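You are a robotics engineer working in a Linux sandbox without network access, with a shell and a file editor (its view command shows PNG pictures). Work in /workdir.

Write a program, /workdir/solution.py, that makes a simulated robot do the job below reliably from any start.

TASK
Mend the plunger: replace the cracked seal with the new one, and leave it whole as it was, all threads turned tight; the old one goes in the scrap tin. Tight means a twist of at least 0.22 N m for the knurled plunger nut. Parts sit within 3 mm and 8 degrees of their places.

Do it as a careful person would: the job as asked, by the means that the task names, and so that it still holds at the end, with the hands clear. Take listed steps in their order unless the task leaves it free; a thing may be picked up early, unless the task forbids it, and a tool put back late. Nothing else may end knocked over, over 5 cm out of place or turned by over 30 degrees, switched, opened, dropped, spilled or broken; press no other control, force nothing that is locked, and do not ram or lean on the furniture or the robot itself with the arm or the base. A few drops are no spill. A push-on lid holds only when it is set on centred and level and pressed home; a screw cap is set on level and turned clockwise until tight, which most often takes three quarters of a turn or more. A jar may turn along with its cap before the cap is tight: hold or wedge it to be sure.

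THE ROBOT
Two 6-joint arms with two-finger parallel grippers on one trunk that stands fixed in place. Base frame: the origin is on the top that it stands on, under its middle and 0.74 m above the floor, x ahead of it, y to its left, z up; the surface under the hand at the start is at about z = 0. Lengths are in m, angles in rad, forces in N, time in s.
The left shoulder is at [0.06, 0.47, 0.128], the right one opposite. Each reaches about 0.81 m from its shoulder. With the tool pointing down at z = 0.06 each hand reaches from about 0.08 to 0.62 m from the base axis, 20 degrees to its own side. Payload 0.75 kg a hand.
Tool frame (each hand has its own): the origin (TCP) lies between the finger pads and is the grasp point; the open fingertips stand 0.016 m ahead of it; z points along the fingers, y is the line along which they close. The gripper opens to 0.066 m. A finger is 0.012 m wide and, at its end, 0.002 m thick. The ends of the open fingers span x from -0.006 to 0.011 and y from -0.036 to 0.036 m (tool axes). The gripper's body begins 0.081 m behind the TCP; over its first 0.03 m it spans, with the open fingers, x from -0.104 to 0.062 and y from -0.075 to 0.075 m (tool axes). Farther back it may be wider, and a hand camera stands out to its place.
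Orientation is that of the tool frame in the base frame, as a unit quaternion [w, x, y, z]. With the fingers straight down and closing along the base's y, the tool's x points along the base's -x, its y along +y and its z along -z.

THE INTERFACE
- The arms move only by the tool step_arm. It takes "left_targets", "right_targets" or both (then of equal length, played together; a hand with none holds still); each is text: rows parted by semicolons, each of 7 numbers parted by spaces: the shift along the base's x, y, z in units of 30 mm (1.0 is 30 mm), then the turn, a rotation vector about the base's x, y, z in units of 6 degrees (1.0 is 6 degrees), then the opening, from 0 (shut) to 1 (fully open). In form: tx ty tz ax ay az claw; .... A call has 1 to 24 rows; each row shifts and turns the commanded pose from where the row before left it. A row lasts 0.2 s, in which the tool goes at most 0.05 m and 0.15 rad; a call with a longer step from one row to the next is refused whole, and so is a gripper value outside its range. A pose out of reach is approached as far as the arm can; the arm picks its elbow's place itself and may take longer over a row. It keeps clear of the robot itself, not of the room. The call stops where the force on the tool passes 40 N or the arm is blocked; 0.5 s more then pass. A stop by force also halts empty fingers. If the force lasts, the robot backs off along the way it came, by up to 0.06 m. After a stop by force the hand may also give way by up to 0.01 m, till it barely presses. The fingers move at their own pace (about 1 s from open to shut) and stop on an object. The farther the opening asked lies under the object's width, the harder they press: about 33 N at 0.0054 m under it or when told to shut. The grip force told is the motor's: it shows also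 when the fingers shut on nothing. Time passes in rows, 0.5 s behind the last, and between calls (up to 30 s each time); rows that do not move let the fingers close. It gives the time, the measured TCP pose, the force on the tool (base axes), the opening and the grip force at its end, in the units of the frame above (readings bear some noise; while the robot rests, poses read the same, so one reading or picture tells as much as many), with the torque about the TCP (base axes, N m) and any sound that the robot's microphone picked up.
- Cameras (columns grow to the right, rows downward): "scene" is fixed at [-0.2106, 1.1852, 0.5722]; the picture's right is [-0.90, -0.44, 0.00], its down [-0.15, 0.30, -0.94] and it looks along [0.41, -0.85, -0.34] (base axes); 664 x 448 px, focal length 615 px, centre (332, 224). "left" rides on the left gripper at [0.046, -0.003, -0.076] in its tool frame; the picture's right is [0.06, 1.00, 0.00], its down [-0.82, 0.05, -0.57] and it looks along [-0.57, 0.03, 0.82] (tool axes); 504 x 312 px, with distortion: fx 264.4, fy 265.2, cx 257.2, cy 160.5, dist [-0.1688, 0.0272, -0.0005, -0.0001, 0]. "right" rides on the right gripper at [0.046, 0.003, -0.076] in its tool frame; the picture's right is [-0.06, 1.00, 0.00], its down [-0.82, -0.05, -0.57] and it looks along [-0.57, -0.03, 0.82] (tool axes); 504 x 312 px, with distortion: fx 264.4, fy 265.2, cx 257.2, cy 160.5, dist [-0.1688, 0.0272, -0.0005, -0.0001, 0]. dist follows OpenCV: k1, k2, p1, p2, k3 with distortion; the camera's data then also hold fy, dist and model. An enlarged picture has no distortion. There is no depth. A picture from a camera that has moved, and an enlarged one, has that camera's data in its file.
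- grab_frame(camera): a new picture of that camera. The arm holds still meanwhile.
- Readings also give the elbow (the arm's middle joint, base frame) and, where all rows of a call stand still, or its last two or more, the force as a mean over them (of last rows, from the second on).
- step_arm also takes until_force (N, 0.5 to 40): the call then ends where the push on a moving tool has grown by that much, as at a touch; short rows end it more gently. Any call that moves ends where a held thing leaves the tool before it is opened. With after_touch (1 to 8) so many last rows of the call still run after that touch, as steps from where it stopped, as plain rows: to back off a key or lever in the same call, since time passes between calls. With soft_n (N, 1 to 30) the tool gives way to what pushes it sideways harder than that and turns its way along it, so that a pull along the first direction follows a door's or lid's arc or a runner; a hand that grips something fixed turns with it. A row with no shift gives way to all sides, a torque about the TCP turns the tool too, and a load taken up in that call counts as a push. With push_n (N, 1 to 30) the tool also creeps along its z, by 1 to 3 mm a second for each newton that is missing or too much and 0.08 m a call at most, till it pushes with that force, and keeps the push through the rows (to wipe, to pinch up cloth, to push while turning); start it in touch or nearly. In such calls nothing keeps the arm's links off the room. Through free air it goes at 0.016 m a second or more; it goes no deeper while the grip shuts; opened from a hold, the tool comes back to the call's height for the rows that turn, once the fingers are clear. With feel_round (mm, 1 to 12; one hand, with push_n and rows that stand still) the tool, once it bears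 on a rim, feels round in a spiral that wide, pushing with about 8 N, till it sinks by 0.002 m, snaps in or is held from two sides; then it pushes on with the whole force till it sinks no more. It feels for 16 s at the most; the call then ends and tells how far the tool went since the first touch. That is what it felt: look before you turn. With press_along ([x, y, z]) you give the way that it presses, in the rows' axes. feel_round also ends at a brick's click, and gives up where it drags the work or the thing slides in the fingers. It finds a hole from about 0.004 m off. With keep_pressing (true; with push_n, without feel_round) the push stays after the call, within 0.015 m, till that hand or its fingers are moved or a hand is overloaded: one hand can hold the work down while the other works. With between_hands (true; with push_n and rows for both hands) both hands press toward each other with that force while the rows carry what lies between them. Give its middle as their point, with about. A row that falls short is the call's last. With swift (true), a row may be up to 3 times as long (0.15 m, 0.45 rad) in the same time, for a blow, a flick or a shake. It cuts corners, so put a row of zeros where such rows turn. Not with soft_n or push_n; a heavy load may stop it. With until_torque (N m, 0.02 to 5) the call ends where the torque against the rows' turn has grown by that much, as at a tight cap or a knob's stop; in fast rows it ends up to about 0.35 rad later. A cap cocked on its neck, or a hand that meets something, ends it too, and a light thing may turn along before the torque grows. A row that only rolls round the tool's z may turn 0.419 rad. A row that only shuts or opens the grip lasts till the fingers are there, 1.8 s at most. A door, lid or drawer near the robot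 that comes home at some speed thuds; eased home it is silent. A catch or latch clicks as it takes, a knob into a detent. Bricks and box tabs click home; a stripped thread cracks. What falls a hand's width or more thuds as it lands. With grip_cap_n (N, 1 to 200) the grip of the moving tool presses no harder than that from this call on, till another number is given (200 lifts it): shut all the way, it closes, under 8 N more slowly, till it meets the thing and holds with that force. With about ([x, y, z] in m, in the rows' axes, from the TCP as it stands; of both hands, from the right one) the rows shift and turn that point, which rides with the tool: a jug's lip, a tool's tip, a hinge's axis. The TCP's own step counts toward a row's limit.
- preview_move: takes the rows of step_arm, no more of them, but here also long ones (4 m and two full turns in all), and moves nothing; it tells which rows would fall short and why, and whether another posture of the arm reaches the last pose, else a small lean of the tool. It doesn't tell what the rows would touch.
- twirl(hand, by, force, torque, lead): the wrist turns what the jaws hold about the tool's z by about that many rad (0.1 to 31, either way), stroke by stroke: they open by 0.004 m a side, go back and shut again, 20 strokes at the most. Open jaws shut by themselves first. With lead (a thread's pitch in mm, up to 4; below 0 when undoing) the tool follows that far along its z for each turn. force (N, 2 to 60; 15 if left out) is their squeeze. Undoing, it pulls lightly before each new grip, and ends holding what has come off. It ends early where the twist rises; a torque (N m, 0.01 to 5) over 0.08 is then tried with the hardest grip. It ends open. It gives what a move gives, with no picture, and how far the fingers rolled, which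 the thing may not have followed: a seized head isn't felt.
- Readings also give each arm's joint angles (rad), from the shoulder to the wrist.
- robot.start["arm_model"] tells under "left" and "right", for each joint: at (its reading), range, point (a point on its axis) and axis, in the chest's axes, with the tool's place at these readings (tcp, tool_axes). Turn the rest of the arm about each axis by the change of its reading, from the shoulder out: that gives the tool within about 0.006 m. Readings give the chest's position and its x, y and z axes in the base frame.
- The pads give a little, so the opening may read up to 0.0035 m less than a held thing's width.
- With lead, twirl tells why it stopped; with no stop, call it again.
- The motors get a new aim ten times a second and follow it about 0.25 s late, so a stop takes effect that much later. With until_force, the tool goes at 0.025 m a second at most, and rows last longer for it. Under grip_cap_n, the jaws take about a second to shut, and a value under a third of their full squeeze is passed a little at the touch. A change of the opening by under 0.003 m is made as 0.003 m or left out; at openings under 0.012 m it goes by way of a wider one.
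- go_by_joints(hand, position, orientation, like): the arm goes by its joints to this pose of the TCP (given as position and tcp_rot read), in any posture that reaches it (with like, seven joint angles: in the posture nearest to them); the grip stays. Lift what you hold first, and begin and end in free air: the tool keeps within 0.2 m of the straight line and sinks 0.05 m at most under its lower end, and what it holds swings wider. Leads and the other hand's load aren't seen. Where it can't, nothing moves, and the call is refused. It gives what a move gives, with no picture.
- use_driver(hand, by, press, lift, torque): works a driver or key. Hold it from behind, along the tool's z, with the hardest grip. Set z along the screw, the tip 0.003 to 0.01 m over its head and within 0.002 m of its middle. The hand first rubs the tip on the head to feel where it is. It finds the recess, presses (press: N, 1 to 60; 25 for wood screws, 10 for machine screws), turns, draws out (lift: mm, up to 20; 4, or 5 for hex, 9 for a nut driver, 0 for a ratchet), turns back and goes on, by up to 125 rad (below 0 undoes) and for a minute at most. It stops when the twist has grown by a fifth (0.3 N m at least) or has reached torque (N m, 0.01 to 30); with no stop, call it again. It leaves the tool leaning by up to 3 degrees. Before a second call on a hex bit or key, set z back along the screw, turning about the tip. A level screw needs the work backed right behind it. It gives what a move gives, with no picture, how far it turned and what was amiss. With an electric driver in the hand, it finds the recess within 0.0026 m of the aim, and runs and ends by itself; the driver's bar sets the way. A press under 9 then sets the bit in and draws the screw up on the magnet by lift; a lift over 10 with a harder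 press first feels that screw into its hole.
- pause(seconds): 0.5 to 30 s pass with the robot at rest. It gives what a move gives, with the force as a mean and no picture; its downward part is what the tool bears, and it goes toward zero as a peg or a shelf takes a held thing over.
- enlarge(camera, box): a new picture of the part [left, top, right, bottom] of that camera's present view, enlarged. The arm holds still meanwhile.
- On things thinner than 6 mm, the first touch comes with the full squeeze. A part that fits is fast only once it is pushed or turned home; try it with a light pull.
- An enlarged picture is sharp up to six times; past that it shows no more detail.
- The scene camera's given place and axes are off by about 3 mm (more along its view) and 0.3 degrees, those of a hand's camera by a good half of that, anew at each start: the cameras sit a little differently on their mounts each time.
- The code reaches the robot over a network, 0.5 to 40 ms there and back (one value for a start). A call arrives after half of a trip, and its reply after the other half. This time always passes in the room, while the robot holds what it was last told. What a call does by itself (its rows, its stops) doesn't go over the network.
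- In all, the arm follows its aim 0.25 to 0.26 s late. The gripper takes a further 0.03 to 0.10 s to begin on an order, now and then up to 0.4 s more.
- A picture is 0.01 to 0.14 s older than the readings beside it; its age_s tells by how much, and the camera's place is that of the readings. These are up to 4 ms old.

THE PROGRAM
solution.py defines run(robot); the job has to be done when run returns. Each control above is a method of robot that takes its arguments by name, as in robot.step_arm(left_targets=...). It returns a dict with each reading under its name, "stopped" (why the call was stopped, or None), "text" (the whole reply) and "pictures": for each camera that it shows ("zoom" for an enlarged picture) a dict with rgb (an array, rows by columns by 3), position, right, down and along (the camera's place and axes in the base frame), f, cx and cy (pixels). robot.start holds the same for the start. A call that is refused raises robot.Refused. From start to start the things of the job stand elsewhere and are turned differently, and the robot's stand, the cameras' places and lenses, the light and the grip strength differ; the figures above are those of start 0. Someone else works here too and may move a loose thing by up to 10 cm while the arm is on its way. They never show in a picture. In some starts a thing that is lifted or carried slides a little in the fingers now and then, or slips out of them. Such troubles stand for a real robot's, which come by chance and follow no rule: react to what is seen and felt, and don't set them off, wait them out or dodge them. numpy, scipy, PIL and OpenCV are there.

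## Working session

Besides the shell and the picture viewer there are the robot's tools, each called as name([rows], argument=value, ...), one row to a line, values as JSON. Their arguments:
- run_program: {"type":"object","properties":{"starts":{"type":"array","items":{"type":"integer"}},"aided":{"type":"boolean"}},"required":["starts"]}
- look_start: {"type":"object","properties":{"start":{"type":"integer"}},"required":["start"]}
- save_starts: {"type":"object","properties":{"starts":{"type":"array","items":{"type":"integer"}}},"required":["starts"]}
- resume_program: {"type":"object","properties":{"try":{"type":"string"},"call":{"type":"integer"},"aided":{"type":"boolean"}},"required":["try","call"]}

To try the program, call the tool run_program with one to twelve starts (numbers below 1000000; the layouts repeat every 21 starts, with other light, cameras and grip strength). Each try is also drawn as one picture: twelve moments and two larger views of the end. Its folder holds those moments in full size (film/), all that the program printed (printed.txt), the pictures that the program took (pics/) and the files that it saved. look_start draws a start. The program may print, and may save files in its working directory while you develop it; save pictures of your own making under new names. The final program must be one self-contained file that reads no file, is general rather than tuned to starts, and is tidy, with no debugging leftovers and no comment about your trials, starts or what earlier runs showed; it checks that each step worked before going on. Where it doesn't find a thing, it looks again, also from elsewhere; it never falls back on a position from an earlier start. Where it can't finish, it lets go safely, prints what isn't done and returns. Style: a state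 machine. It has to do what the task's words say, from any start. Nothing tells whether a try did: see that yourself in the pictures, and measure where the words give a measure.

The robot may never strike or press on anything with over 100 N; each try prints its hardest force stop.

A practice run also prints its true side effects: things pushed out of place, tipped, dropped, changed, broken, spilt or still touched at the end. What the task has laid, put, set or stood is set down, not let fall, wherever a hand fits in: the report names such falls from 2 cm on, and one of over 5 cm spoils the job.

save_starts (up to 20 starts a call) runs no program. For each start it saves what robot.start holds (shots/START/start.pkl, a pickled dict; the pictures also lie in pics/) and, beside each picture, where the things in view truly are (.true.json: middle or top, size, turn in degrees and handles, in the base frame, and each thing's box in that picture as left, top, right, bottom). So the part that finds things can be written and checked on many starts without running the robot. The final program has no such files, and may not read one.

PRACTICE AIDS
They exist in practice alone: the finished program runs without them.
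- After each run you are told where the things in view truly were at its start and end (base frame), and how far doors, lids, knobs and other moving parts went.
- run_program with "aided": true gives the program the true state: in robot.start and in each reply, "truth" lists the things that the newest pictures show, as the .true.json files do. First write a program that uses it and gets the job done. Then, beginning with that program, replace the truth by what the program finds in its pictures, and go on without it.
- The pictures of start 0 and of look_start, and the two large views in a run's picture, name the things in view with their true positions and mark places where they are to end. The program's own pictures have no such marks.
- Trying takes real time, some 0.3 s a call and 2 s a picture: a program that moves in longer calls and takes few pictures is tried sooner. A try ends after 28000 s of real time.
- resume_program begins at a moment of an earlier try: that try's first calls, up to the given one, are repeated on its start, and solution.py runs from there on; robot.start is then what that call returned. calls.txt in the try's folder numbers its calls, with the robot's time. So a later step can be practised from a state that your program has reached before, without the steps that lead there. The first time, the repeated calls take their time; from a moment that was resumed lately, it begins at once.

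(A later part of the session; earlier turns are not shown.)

View /tmp/show.png

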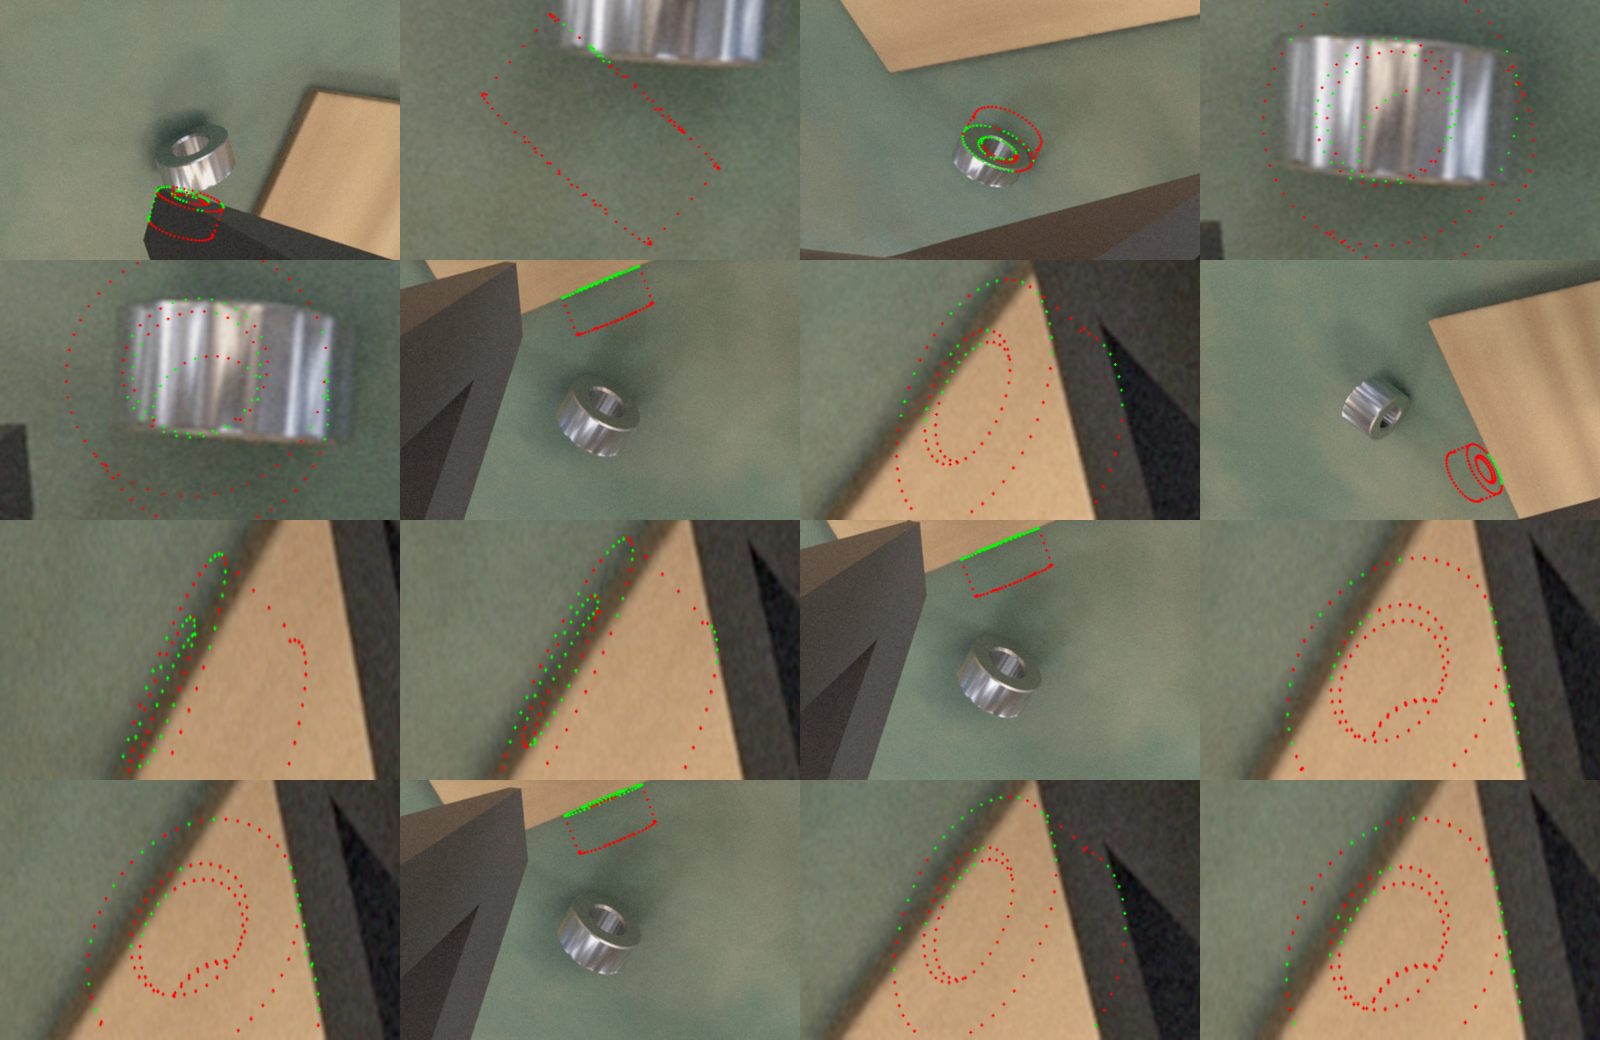

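```bash
cd /workdir && ls -la . dev keep | head -80 && cat build.sh && wc -l keep/sol_025_final.py
```

```text
.:
total 128
drwxr-xr-x   8 agent agent  4096 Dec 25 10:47 .
drwxr-xr-x  22 root  root   4096 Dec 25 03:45 ..
-rwxr-xr-x   1 agent agent   291 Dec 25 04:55 build.sh
drwxr-xr-x   3 agent agent  4096 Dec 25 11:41 dev
drwxr-xr-x   2 agent agent  4096 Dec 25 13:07 keep
drwxr-xr-x   2 agent agent  4096 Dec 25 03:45 pics
drwxr-xr-x 134 agent agent  4096 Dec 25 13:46 runs
drwxr-xr-x  23 agent agent  4096 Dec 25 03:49 shots
-rw-r--r--   1 agent agent 92010 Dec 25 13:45 solution.py
drwxr-xr-x   3 agent agent  4096 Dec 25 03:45 start0

dev:
total 168
drwxr-xr-x 3 agent agent  4096 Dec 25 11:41 .
drwxr-xr-x 8 agent agent  4096 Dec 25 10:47 ..
-rw-r--r-- 1 agent agent  9335 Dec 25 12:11 arm.py
-rw-r--r-- 1 agent agent  2276 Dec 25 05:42 dv.py
-rw-r--r-- 1 agent agent   304 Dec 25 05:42 ed.py
-rw-r--r-- 1 agent agent  2116 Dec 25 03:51 exp1.py
-rw-r--r-- 1 agent agent  1186 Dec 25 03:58 exp2.py
-rw-r--r-- 1 agent agent   962 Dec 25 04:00 exp3.py
-rw-r--r-- 1 agent agent  1087 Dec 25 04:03 exp4.py
-rw-r--r-- 1 agent agent  2214 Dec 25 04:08 exp5.py
-rw-r--r-- 1 agent agent  2210 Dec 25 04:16 exp6.py
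-rw-r--r-- 1 agent agent  1195 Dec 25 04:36 exp7.py
-rw-r--r-- 1 agent agent  1615 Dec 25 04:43 exp8.py
-rw-r--r-- 1 agent agent  2332 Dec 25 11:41 exp9.py
-rw-r--r-- 1 agent agent  8206 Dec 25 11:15 find.py
-rw-r--r-- 1 agent agent  2507 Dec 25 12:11 geo.py
-rw-r--r-- 1 agent agent  8933 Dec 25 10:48 h.py
-rw-r--r-- 1 agent agent  7373 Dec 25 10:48 hand.py
-rw-r--r-- 1 agent agent 37657 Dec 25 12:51 job.py
drwxr-xr-x 2 agent agent  4096 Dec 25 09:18 v1
-rw-r--r-- 1 agent agent 17999 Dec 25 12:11 vis.py
-rw-r--r-- 1 agent agent  3200 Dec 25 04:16 x.py

keep:
total 340
drwxr-xr-x 2 agent agent  4096 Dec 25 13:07 .
drwxr-xr-x 8 agent agent  4096 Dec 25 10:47 ..
-rw-r--r-- 1 agent agent 80234 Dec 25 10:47 sol_018.py
-rw-r--r-- 1 agent agent 82959 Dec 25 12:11 sol_022_final.py
-rw-r--r-- 1 agent agent 83077 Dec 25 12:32 sol_023_final.py
-rw-r--r-- 1 agent agent 83077 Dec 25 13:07 sol_025_final.py
#!/bin/bash
cd /workdir/dev
if [ "$1" = final ]; then cat geo.py vis.py find.py arm.py hand.py job.py > ../solution.py
else cat geo.py vis.py find.py arm.py hand.py job.py h.py $1 > ../solution.py; fi
python3 -c "import runpy; runpy.run_path('/workdir/solution.py')" && wc -l ../solution.py
1737 keep/sol_025_final.py
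```

```bash
cd /workdir && sed -n 1,520p keep/sol_025_final.py
```

```text
"""Mends the plunger: replaces its cracked seal with the new one and puts the cracked one in the scrap tin.

The left hand unscrews the nut, lifts the rings off the rod one by one and stands them on bare table.
It then threads the new seal and the kept rings back on in their order and turns the nut tight.
The right hand takes the cracked seal to the tin.

Things are found by fitting models of their edges to the hand cameras' pictures. The stand, which
is upright on the table, also shows how far the tool's true pose lies from the arm's readings.
Job is the state machine; a step that fails raises Setback, after which it takes stock and goes on.
"""

import itertools

import cv2
import numpy as np
from scipy.ndimage import maximum_filter1d
from scipy.spatial.transform import Rotation

MM = 0.001
DEG = np.pi / 180
UP = np.array([0.0, 0.0, 1.0])
FLIP = np.diag([-1.0, 1.0, -1.0])


# ---------------------------------------------------------------- frames

def rot(vector):
    return cv2.Rodrigues(np.asarray(vector, float))[0]


def rotvec(matrix):
    return Rotation.from_matrix(matrix).as_rotvec()


def frame(position=(0, 0, 0), rotation=np.eye(3)):
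    pose = np.eye(4)
    pose[:3, :3] = rotation
    pose[:3, 3] = position
    return pose


def inv(pose):
    return frame(-pose[:3, :3].T @ pose[:3, 3], pose[:3, :3].T)


def apply(pose, points):
    return np.asarray(points, float) @ pose[:3, :3].T + pose[:3, 3]


def unit(vector):
    vector = np.asarray(vector, float)
    return vector / (np.linalg.norm(vector, axis=-1, keepdims=True) + 1e-12)


def swing(start, end):
    """The shortest rotation that takes one direction to another."""
    axis = np.cross(unit(start), unit(end))
    return rot(unit(axis) * np.arctan2(np.linalg.norm(axis), unit(start) @ unit(end)))


def apart(first, second):
    """The distance and the angle between two poses."""
    return np.linalg.norm((first - second)[:3, 3]), np.linalg.norm(rotvec(first[:3, :3] @ second[:3, :3].T))


def wrap(angle):
    return (angle + np.pi) % (2 * np.pi) - np.pi


def turned(yaw, tilt=0.0):
    """A rotation that tips the z axis back by tilt, as seen by one who faces along yaw."""
    return rot(UP * yaw) @ rot([0, -tilt, 0])


def tilt_of(rotation, yaw):
    x, _, z = rotation[:3, 2] @ turned(yaw)
    return float(np.arctan2(-x, z))


def attitude(yaw=0.0, lean=0.0):
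    """The tool's rotation with the camera facing along yaw, and the fingers down or leaning that way."""
    return turned(yaw, lean) @ FLIP
# ---------------------------------------------------------------- shapes

def circle(radius, z, count=12):
    turns = np.linspace(0, 2 * np.pi, count, endpoint=False)
    return np.c_[radius * np.cos(turns), radius * np.sin(turns), np.full(count, z)]


class Shape:
    """Edges and solids of a thing in its own frame (given in mm; z up from its foot).

    A mirrored shape looks the same upside down; on its side it lies at the tilt given as lying.
    """

    def __init__(self, rings=(), circles=(), sides=(), lines=(), mirrored=False, lying=90 * DEG):
        self.rings = np.array(rings, float).reshape(-1, 4) * MM
        self.circles = np.array(circles, float).reshape(-1, 2) * MM
        self.sides = np.array(sides, float).reshape(-1, 3) * MM
        self.lines = np.array(lines, float).reshape(-1, 2, 3) * MM
        self.mirrored, self.lying = mirrored, lying

    def plus(self, other, height):
        both = Shape()
        both.rings = np.vstack([self.rings, other.rings + [0, 0, height, height]])
        both.circles = np.vstack([self.circles, other.circles + [0, height]])
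        both.sides = np.vstack([self.sides, other.sides + [0, height, height]])
        both.lines = np.vstack([self.lines, other.lines + [0, 0, height]])
        return both

    def radius(self):
        return float(self.circles[:, 0].max())

    def height(self):
        return float(self.circles[:, 1].max())

    def hull(self):
        return np.vstack([circle(radius * 1.02, z) for radius, z in self.circles])

    def core(self):
        """Points inside the solids."""
        return np.vstack([circle(inner + (outer - inner) * out, low + (high - low) * up)
                          for inner, outer, low, high in self.rings for out in (0.3, 0.7) for up in (0.15, 0.85)])

    def spot(self, pose):
        """The point of the ground under the middle of the shape when it lies at this pose."""
        return np.r_[apply(pose, UP * self.height() / 2)[:2], apply(pose, self.hull())[:, 2].min()]

    def resting(self, spot, rotation):
        return frame(spot - self.spot(frame(rotation=rotation)), rotation)

    def inverted(self, pose):
        return pose @ frame(UP * self.height(), FLIP)

    def levelled(self, pose):
        """The pose laid flat about the shape's middle, if it is near that."""
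        if abs(pose[2, 2]) < np.cos(14 * DEG):
            return pose
        middle = UP * self.height() / 2
        return frame(apply(pose, middle), swing(pose[:3, 2], UP * pose[2, 2]) @ pose[:3, :3]) @ frame(-middle)

    def attitudes(self, sight):
        """The rotations in which the shape can rest, where they differ and show its hole along this line of sight."""
        turn = 180 if self.mirrored else 360
        poses = [(0, 0)] + [(yaw, 20 * DEG) for yaw in range(0, 360, 60)]
        poses += [(yaw, tilt + np.pi) for yaw, tilt in poses if not self.mirrored]
        poses += [(yaw, self.lying) for yaw in range(0, turn, 12)]
        rotations = [turned(yaw * DEG, tilt) for yaw, tilt in poses]
        return [rotation for rotation in rotations if abs(rotation[:, 2] @ unit(sight)) > 0.25]

    def edges(self, eye):
        """Points on the edges, their tangents and the number of the edge that each lies on."""
        points, tangents = [], []
        for radius, z in self.circles:
            points.append(circle(radius, z, int(16 + radius * 2000)))
            tangents.append(np.cross(UP, points[-1]) / radius)
        lines = list(self.lines)
        reach, bearing = np.hypot(eye[0], eye[1]), np.arctan2(eye[1], eye[0])
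        for radius, low, high in self.sides:
            if reach > radius * 1.15:
                for a in bearing + np.array([-1, 1]) * np.arccos(radius / reach):
                    x, y = radius * np.cos(a), radius * np.sin(a)
                    lines.append(np.array([[x, y, low], [x, y, high]]))
        for start, end in lines:
            count = int(np.clip(np.linalg.norm(end - start) / 0.0025, 3, 40))
            points.append(start + np.outer((np.arange(count) + 0.5) / count, end - start))
            tangents.append(np.tile(unit(end - start), (count, 1)))
        numbers = np.repeat(np.arange(len(points)), [len(p) for p in points])
        return np.vstack(points), np.vstack(tangents), numbers

    def hides(self, points, eye, grow=-0.4 * MM):
        """Which points lie behind the solids (rings: inner and outer radius, foot, top)."""
        ray = eye - points
        rise = np.where(np.abs(ray[:, 2]) < 1e-9, 1e-9, ray[:, 2])
        a = (ray[:, :2] ** 2).sum(1) + 1e-12
        b = (ray[:, :2] * points[:, :2]).sum(1)
        c = (points[:, :2] ** 2).sum(1)
        hidden = np.zeros(len(points), bool)
        for inner, outer, low, high in self.rings:
            ends = np.stack([low - grow - points[:, 2], high + grow - points[:, 2]]) / rise
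            t0, t1 = np.maximum(ends.min(0), 0), np.minimum(ends.max(0), 1)
            nearest = np.clip(-b / a, t0, np.maximum(t0, t1))
            least, first, last = (a * t * t + 2 * b * t + c for t in (nearest, t0, t1))
            hidden |= ((t1 > t0) & (least < (outer + grow) ** 2)
                       & (np.maximum(first, last) > max(inner - grow, 0) ** 2 * (inner > 0)))
        return hidden


def square(half, z, gap):
    ends = half - gap
    return ([[(-ends, s, z), (ends, s, z)] for s in (-half, half)]
            + [[(s, -ends, z), (s, ends, z)] for s in (-half, half)])


LABEL = ([[(-44, y, 15.6), (44, y, 15.6)] for y in (-45.2, -59.5)]
         + [[(x, -47, 15.6), (x, -58, 15.6)] for x in (-45.1, 45.1)])
STAND = Shape(rings=[(0, 23, 16, 34), (0, 16, 34, 48), (0, 21.5, 48.5, 55.5), (0, 7.7, 56, 128.3)],
              circles=[(21.7, 55.6), (21.7, 48.3), (6.7, 129), (23.1, 16)],
              sides=[(23.1, 17, 32), (7.8, 58, 108), (7.95, 113, 127)], lines=square(69.4, 13.6, 6) + LABEL)
SEAL = Shape(rings=[(8.3, 25, 0, 4), (22, 25.2, 3, 14)],
             circles=[(25.5, 15.3), (22.4, 14), (20.5, 4), (8.3, 4), (8.2, 0.3), (24.7, 0)])
SPACER = Shape(rings=[(8.3, 19.5, 0.4, 25.6)], sides=[(20, 2, 24)], mirrored=True,
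               circles=[(20, 25.2), (20, 0.6), (9.1, 26), (9.1, 0), (8.3, 24.8), (8.3, 1.2)])
FOLLOWER = Shape(rings=[(8.3, 19.7, 0, 10), (8.3, 13.7, 10, 24.6)], sides=[(14, 12, 24), (20, 1, 9)],
                 circles=[(20, 9.7), (20, 0.3), (14, 24.5), (8.3, 25), (8.3, 1)], lying=112 * DEG)
NUT = Shape(rings=[(8.3, 16.4, 0.4, 15.6)], sides=[(16.8, 2, 14)], mirrored=True,
            circles=[(16.8, 15.5), (16.8, 0.4), (9.3, 16), (9.3, 0), (8.3, 14.6), (8.3, 1.4)])
TIN = Shape(lines=square(64, 34.5, 14))


def finger_edges(gap):
    lines = []
    for side in (-1, 1):
        y = side * gap / 2 / MM
        lines += [[(8.2, y, 15.5), (-0.6, y, 15.5)], [(-1.5, y, 14), (-7.1, y, -16.5)],
                  [(9, y + side * 3, 14), (13, y + side * 13, -8.5)]]
    return Shape(lines=lines)


def finger_hull(gap, side):
    corners = np.array([(9, 0, 15.5), (-1.5, 0, 15.5), (9, 2.5, 15.5), (-1.5, 2.5, 15.5),
                        (-14, 0, -55), (18, 0, -55), (-14, 60, -55), (18, 32, -41), (18, 60, -55)]) * MM
    return (corners + [0, gap / 2, 0]) * [1, side, 1]


# ---------------------------------------------------------------- pictures

class View:
    """One picture with its lens, and a mask of the pixels that show the room."""

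    def __init__(self, picture):
        self.rgb = np.asarray(picture["rgb"])
        self.height, self.width = self.rgb.shape[:2]
        self.focal = np.array([picture["f"], picture.get("fy", picture["f"])], float)
        self.centre = np.array([picture["cx"], picture["cy"]], float) - 0.5
        self.dist = np.array(picture.get("dist", np.zeros(5)), float)
        across, along = unit(picture["right"]), unit(picture["along"])
        down = unit(np.cross(along, across))
        self.pose = frame(picture["position"], np.stack([np.cross(down, along), down, along], 1))
        self.smooth = cv2.GaussianBlur(self.rgb.astype(np.float32), (0, 0), 0.8)
        mix = np.array([[1 / 3, 1 / 3, 1 / 3], [1, -1, 0], [0.5, 0.5, -1]], np.float32)
        self.tones = (np.sqrt(self.smooth + 6) * 20) @ mix.T
        self.hues = np.log((self.smooth[..., [0, 2]] + 4) / (self.smooth[..., [1]] + 4))
        self.free = np.ones((self.height, self.width), np.uint8)
        self.eye = self.pose

    def pixels(self, points):
        """Pixels of points in the camera's frame."""
        depth = np.maximum(points[..., 2], 1e-3)
        x, y = points[..., 0] / depth, points[..., 1] / depth
        k1, k2, p1, p2, k3 = self.dist
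        rr = np.minimum(x * x + y * y, 4.0)
        radial = 1 + rr * (k1 + rr * (k2 + rr * k3))
        bent = np.stack([x * radial + 2 * p1 * x * y + p2 * (rr + 2 * x * x),
                         y * radial + 2 * p2 * x * y + p1 * (rr + 2 * y * y)], -1)
        return bent * self.focal + self.centre

    def sample(self, image, pixels):
        pixels = np.clip(pixels, -1e4, 1e4).astype(np.float32)
        flat = pixels if pixels.ndim == 3 else pixels[None]
        found = cv2.remap(image, flat, None, cv2.INTER_LINEAR, borderMode=cv2.BORDER_REPLICATE)
        return found if pixels.ndim == 3 else found[0]

    def contrast(self, pixels, directions):
        ahead, behind = (self.sample(self.tones, pixels + step * directions) for step in (1.5, -1.5))
        return np.linalg.norm(ahead - behind, axis=-1)

    def shows(self, pixels, margin=2):
        u, v = np.moveaxis(np.rint(np.clip(pixels, -1e4, 1e4)).astype(int), -1, 0)
        inside = (u >= margin) & (u < self.width - margin) & (v >= margin) & (v < self.height - margin)
        return inside & (self.free[np.clip(v, 0, self.height - 1), np.clip(u, 0, self.width - 1)] > 0)

    def box(self, point, size):
        """The part of the picture that shows a ball of this size (m) round a point of the room."""
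        local = apply(inv(self.eye), point)
        whole = np.array([self.width, self.height])
        half = whole * min(0.5, size / 2 * self.focal[1] / local[2] / self.height)
        middle = np.clip(self.pixels(local), half, whole - half)
        return np.rint(np.r_[middle - half, middle + half]).astype(int).tolist()

    def cover(self, corners, margin):
        """Masks the convex body with these corners (camera's frame)."""
        steps = np.linspace(0, 1, 6)[:, None, None, None]
        points = (corners[:, None] * steps + corners[None] * (1 - steps)).reshape(-1, 3)
        hull = cv2.convexHull(np.clip(self.pixels(points), -3000, 3000).astype(np.int32))
        cv2.fillConvexPoly(self.free, hull, 0)
        cv2.polylines(self.free, [hull], True, 0, int(2 * margin + 1))


class Fit:
    """A shape's pose in the camera's frame, fitted to the picture's edges.

    The pose given is the prior; spread holds its standard deviations: shifts along and
    turns about the shape's own axes, the turns being taken about the pivot.
    """

    def __init__(self, view, shape, pose, spread, reach, pivot=(0, 0, 0), screens=()):
        self.view, self.shape, self.screens = view, shape, screens
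        self.prior, self.pivot = pose, np.asarray(pivot, float)
        self.spread = np.asarray(spread, float)
        self.change = np.zeros(6)
        fine = 1.5 + 0.002 * view.focal[0]
        for width in np.geomspace(max(reach, fine), fine, 5):
            self.step(width)
        self.pose = self.moved(self.change)

    def moved(self, change):
        turn = rot(change[3:])
        return self.prior @ frame(change[:3] + self.pivot - turn @ self.pivot, turn)

    def step(self, width):
        view, pose = self.view, self.moved(self.change)
        points, pixels, normals, numbers = outline(view, self.shape, pose, self.screens)
        self.count, self.support, self.doubt = len(points), 0.0, self.spread
        if len(points) < 8:
            return
        offsets, strength = edge_peaks(view, pixels, normals, width * 1.6)
        rows, start = np.arange(len(points)), self.change.copy()

        def across(change):
            return ((view.pixels(apply(self.moved(change), points)) - pixels) * normals).sum(1)

        slopes = np.stack([across(start + e * 1e-5) for e in np.eye(6)], 1) / 1e-5 * self.spread
        for sigma in width * np.array([0.8, 0.6, 0.45, 0.35]):
            gaps = offsets - (slopes @ ((self.change - start) / self.spread))[:, None]
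            likely = strength * np.exp(-0.5 * (gaps / sigma) ** 2)
            best = likely.argmax(1)
            weight = likely[rows, best] / (likely.sum(1) + 0.15) / (2.5 * sigma) ** 2
            normal = (slopes.T * weight) @ slopes + np.eye(6)
            pull = slopes.T @ (weight * gaps[rows, best]) - self.change / self.spread
            self.change = self.change + np.linalg.solve(normal, pull) * self.spread
        self.found = (np.abs(gaps[rows, best]) < 2 * sigma) & (strength[rows, best] > 0.15)
        self.support = float(self.found.mean())
        self.doubt = np.sqrt(np.diag(np.linalg.inv(normal))) * self.spread
        self.marks = pixels, normals, gaps[rows, best], numbers
        self.edges = pixels + offsets[rows, best, None] * normals, normals


class PartFit(Fit):
    """The fit of a loose part.

    Its merit (0 to 1) tells how well its edges run with the picture's on all sides; edges that
    all run one way, like the grain of wood, have none.
    """

    def __init__(self, view, shape, pose):
        self.pose, self.merit, self.evidence = inv(view.eye) @ pose, 0.0, -np.inf
        scale, flat = view.focal[0] / self.pose[2, 3], abs(pose[2, 2]) > 0.99
        spread = [4 * MM] * 3 + [0.04 if flat else 0.1] * 2 + [1e-5]
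        for reach in (2.5 * MM, 1.5 * MM):
            super().__init__(view, shape, self.pose, spread, reach * scale, UP * shape.height() / 2)
        self.place = view.eye @ self.pose
        if self.count < 30:
            return
        pixels, normals = self.edges
        aside = normals[:, ::-1] * [1, -1]
        across, along = (sum(view.contrast(pixels + k * aside, way) ** 2 for k in (-2, 0, 2))
                         for way in (normals, aside))
        spots = pixels @ [1, 1j]
        weights = shares(spots, 2 * MM * scale)
        agreed = weights * (self.found & (across > 3 * along))
        sides = np.cos(np.angle(spots - np.average(spots, weights=weights))[:, None] - np.arange(8) * np.pi / 4) > 0.7
        by_side = agreed @ sides / (weights @ sides + 0.02 * weights.sum())
        both_ways = np.linalg.eigvalsh((normals.T * agreed) @ normals)[0] / weights.sum()
        self.merit = (0.6 * agreed.sum() / weights.sum() + 0.4 * np.sort(by_side)[:3].mean()) * min(1, 10 * both_ways)
        propped = not flat and abs(pose[2, 2]) > 0.8
        self.evidence = (self.merit - (0.47 if propped else 0.4)) * np.sqrt(weights.sum())


def shares(spots, size):
    """Weights by which points (complex numbers) that crowd together count as one edge."""
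    return 1 / np.exp(-0.5 * (np.abs(spots[:, None] - spots) / size) ** 2).sum(1)


def outline(view, shape, pose, screens=()):
    """The visible edge points of a shape at a pose, with their pixels and normals."""
    eye = inv(pose)[:3, 3]
    points, tangents, numbers = shape.edges(eye)
    placed = apply(pose, points)
    pixels = view.pixels(placed)
    keep = view.shows(pixels) & (placed[:, 2] > 0.01) & ~shape.hides(points, eye)
    for screen, screen_pose in screens:
        back = inv(screen_pose)
        keep &= ~screen.hides(apply(back, placed), back[:3, 3], 1.0 * MM)
    ahead = unit(view.pixels(apply(pose, points[keep] + tangents[keep] * 1e-4)) - pixels[keep])
    return points[keep], pixels[keep], ahead[:, ::-1] * [1, -1], numbers[keep]


def edge_peaks(view, pixels, normals, reach):
    """Along each normal: where the colour changes most (to a part of a pixel) and how much (0 to 1)."""
    steps = np.arange(-int(reach) - 3, int(reach) + 4.0)
    grid = pixels[:, None] + steps[None, :, None] * normals[:, None]
    aside = (normals[:, ::-1] * [1, -1])[:, None] * 1.5
    profile = sum(view.sample(view.tones, grid + k * aside) for k in (-1, 0, 1)) / 3
    change = np.linalg.norm(profile[:, 2:] - profile[:, :-2], axis=2)
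    before, here, after = change[:, :-2], change[:, 1:-1], change[:, 2:]
    peak = (here >= before) & (here > after) & view.shows(grid[:, 2:-2], 1)
    nudge = np.clip(0.5 * (before - after) / np.minimum(before - 2 * here + after, -1e-6), -0.5, 0.5)
    return steps[2:-2] + nudge, peak * here ** 2 / (here ** 2 + 14.0 ** 2)


def slide(view, shape, pose, reach, screens=()):
    """Shifts a pose so that its edges lie best on the picture's, within reach (columns, rows)."""
    points, pixels, normals, _ = outline(view, shape, pose, screens)
    if len(pixels) < 8:
        return 0.0, pose
    spans = [np.arange(-int(far / 1.5), int(far / 1.5) + 1) * 1.5 for far in reach]
    shifts = np.stack(np.meshgrid(*spans), -1).reshape(-1, 2)
    some = slice(None, None, 1 + len(pixels) // 250)
    spots, normals = pixels[None, some] + shifts[:, None], normals[some]
    change = view.contrast(spots, normals)
    scores = (change ** 2 / (change ** 2 + 20.0 ** 2) * view.shows(spots)).mean(1)
    depth = np.median(apply(pose, points)[:, 2])
    return scores.max(), frame(np.r_[shifts[scores.argmax()] / view.focal * depth, 0]) @ pose


def best_fit(view, shape, poses, spread, reach, pivot=(0, 0, 0), screens=()):
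    """The best fit that starts from the first pose as it is, or from any slid by up to reach (angles)."""
    fits = [Fit(view, shape, poses[0], spread, 0.015 * view.focal[0], pivot, screens)]
    if fits[0].support < 0.85 or fits[0].count < 60:
        slid = [slide(view, shape, pose, np.asarray(reach) * view.focal, screens) for pose in poses]
        slid.sort(key=lambda found: -found[0])
        fits += [Fit(view, shape, pose, spread, wide * view.focal[0], pivot, screens)
                 for _, pose in slid[:3] for wide in (0.012, 0.028)]
    most = max(fit.count for fit in fits)
    return max(fits, key=lambda fit: fit.support * (fit.count > 0.6 * most))


# ---------------------------------------------------------------- finding things on the table

HUES = {"grey": (0.0, 0.04), "table": (-0.09, -0.24), "wood": (0.25, -0.41),
        "orange": (0.47, -0.58), "red": (0.68, -0.22), "brass": (0.25, -0.95)}
TOP = np.array([[0.0, -0.45], [0.60, 0.72]])


def on_top(points, margin=0.0):
    return np.all((points[..., :2] > TOP[0] - margin) & (points[..., :2] < TOP[1] + margin), axis=-1)


def hue_names(hues):
    """The nearest named colour for each pair log(red / green), log(blue / green)."""
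    gaps = ((hues[..., None, :] - np.array(list(HUES.values()), np.float32)) ** 2).sum(-1)
    return np.array(list(HUES))[gaps.argmin(-1)]


def colours_of(view, shape, pose):
    """Which of brass, orange and grey the part that shows at this pose can be; glare leaves two of them."""
    pixels = view.pixels(apply(inv(view.eye) @ pose, shape.core()))
    red, blue = np.median(view.sample(view.hues, pixels), axis=0)
    if red < 0.2 and np.median(view.sample(view.smooth, pixels).max(-1)) > 240:
        return {"brass", "grey" if blue > -0.42 else "orange"}
    return {"grey" if blue > -0.42 else "brass" if red + blue < -0.35 else "orange"}


class Plan:
    """A picture laid flat on the level plane at height z."""

    def __init__(self, view, z, area, step):
        x, y = np.meshgrid(*(np.arange(low, high, step) for low, high in np.transpose(area)), indexing="ij")
        self.view, self.points = view, np.stack([x, y, np.full(x.shape, z)], -1)
        local = apply(inv(view.eye), self.points)
        self.pixels = view.pixels(local)
        distance = np.linalg.norm(local, axis=-1)
        self.seen = view.shows(self.pixels) & (local[..., 2] > 0.5 * distance) & (view.eye[2, 3] - z > 0.2 * distance)

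    def colours(self):
        return hue_names(self.view.sample(self.view.hues, self.pixels))

    def brightness(self):
        return self.view.sample(self.view.smooth, self.pixels).mean(-1)

    def grain(self):
        """The edges' directions as complex numbers of twice their angle, up to 1 long."""
        tones = self.view.sample(self.view.tones, self.pixels)
        slope = cv2.Sobel(tones, -1, 0, 1) / 4 + 1j * cv2.Sobel(tones, -1, 1, 0) / 4
        inside = cv2.erode(self.seen.astype(np.uint8), np.ones((3, 3)))
        return (slope ** 2).sum(-1) / ((np.abs(slope) ** 2).sum(-1) + 12.0 ** 2) * inside


def correlate(image, kernel):
    return cv2.filter2D(image.astype(np.float32), -1, kernel.astype(np.float32), borderType=cv2.BORDER_CONSTANT)


def disc(radius, step):
    """A square of offsets round a middle, as complex numbers."""
    span = np.arange(-int(radius / step), int(radius / step) + 1) * step
    return span[:, None] + 1j * span[None]


def find_square(view, colour, half, z):
    """How well (0 to 1) a square of this colour shows in the picture, and its pose."""
    step = 3 * MM
    plan = Plan(view, z, TOP, step)
    colours, brightness = plan.colours(), plan.brightness()
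    alike, table = colours == colour, plan.seen & (colours == "table")
    if colour == "grey" and table.any():
        alike &= brightness < 1.6 * np.median(brightness[table])
    votes, best = np.where(alike, 1.0, -1.0) * plan.seen, (0.0, np.eye(4))
    for yaw in np.arange(0, 90, 4) * DEG:
        offsets = disc(1.5 * (half + 0.02), step) * np.exp(-1j * yaw)
        out = np.maximum(np.abs(offsets.real), np.abs(offsets.imag)) - half
        inner, outer = (out < 0) & (out > -0.03), (out > 0) & (out < 0.02)
        scores = correlate(votes + 0.6 * plan.seen, inner / inner.sum() - 0.7 * outer / outer.sum()) / 1.88
        at = np.unravel_index(scores.argmax(), scores.shape)
        if scores[at] > best[0]:
            best = float(scores[at]), frame(plan.points[at] * [1, 1, 0], rot(UP * yaw))
    return best


def find_shape(view, shape, spot, reach, rotations=None):
    """For each rotation: how well the shape's edges show at rest within reach of a spot, and its pose there."""
    step, half, level, eye = 1.25 * MM, 44, spot[2] + 0.012, view.eye[:3, 3]
    span = (int(reach / step) + half) * step
    plan = Plan(view, level, [spot[:2] - span, spot[:2] + span + step / 2], step)
    grain = plan.grain()
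    grain = cv2.GaussianBlur(np.dstack([grain.real, grain.imag]).astype(np.float32), (0, 0), 0.7)
    if np.abs(grain).max() < 0.25:
        return []

    def cast(points):
```

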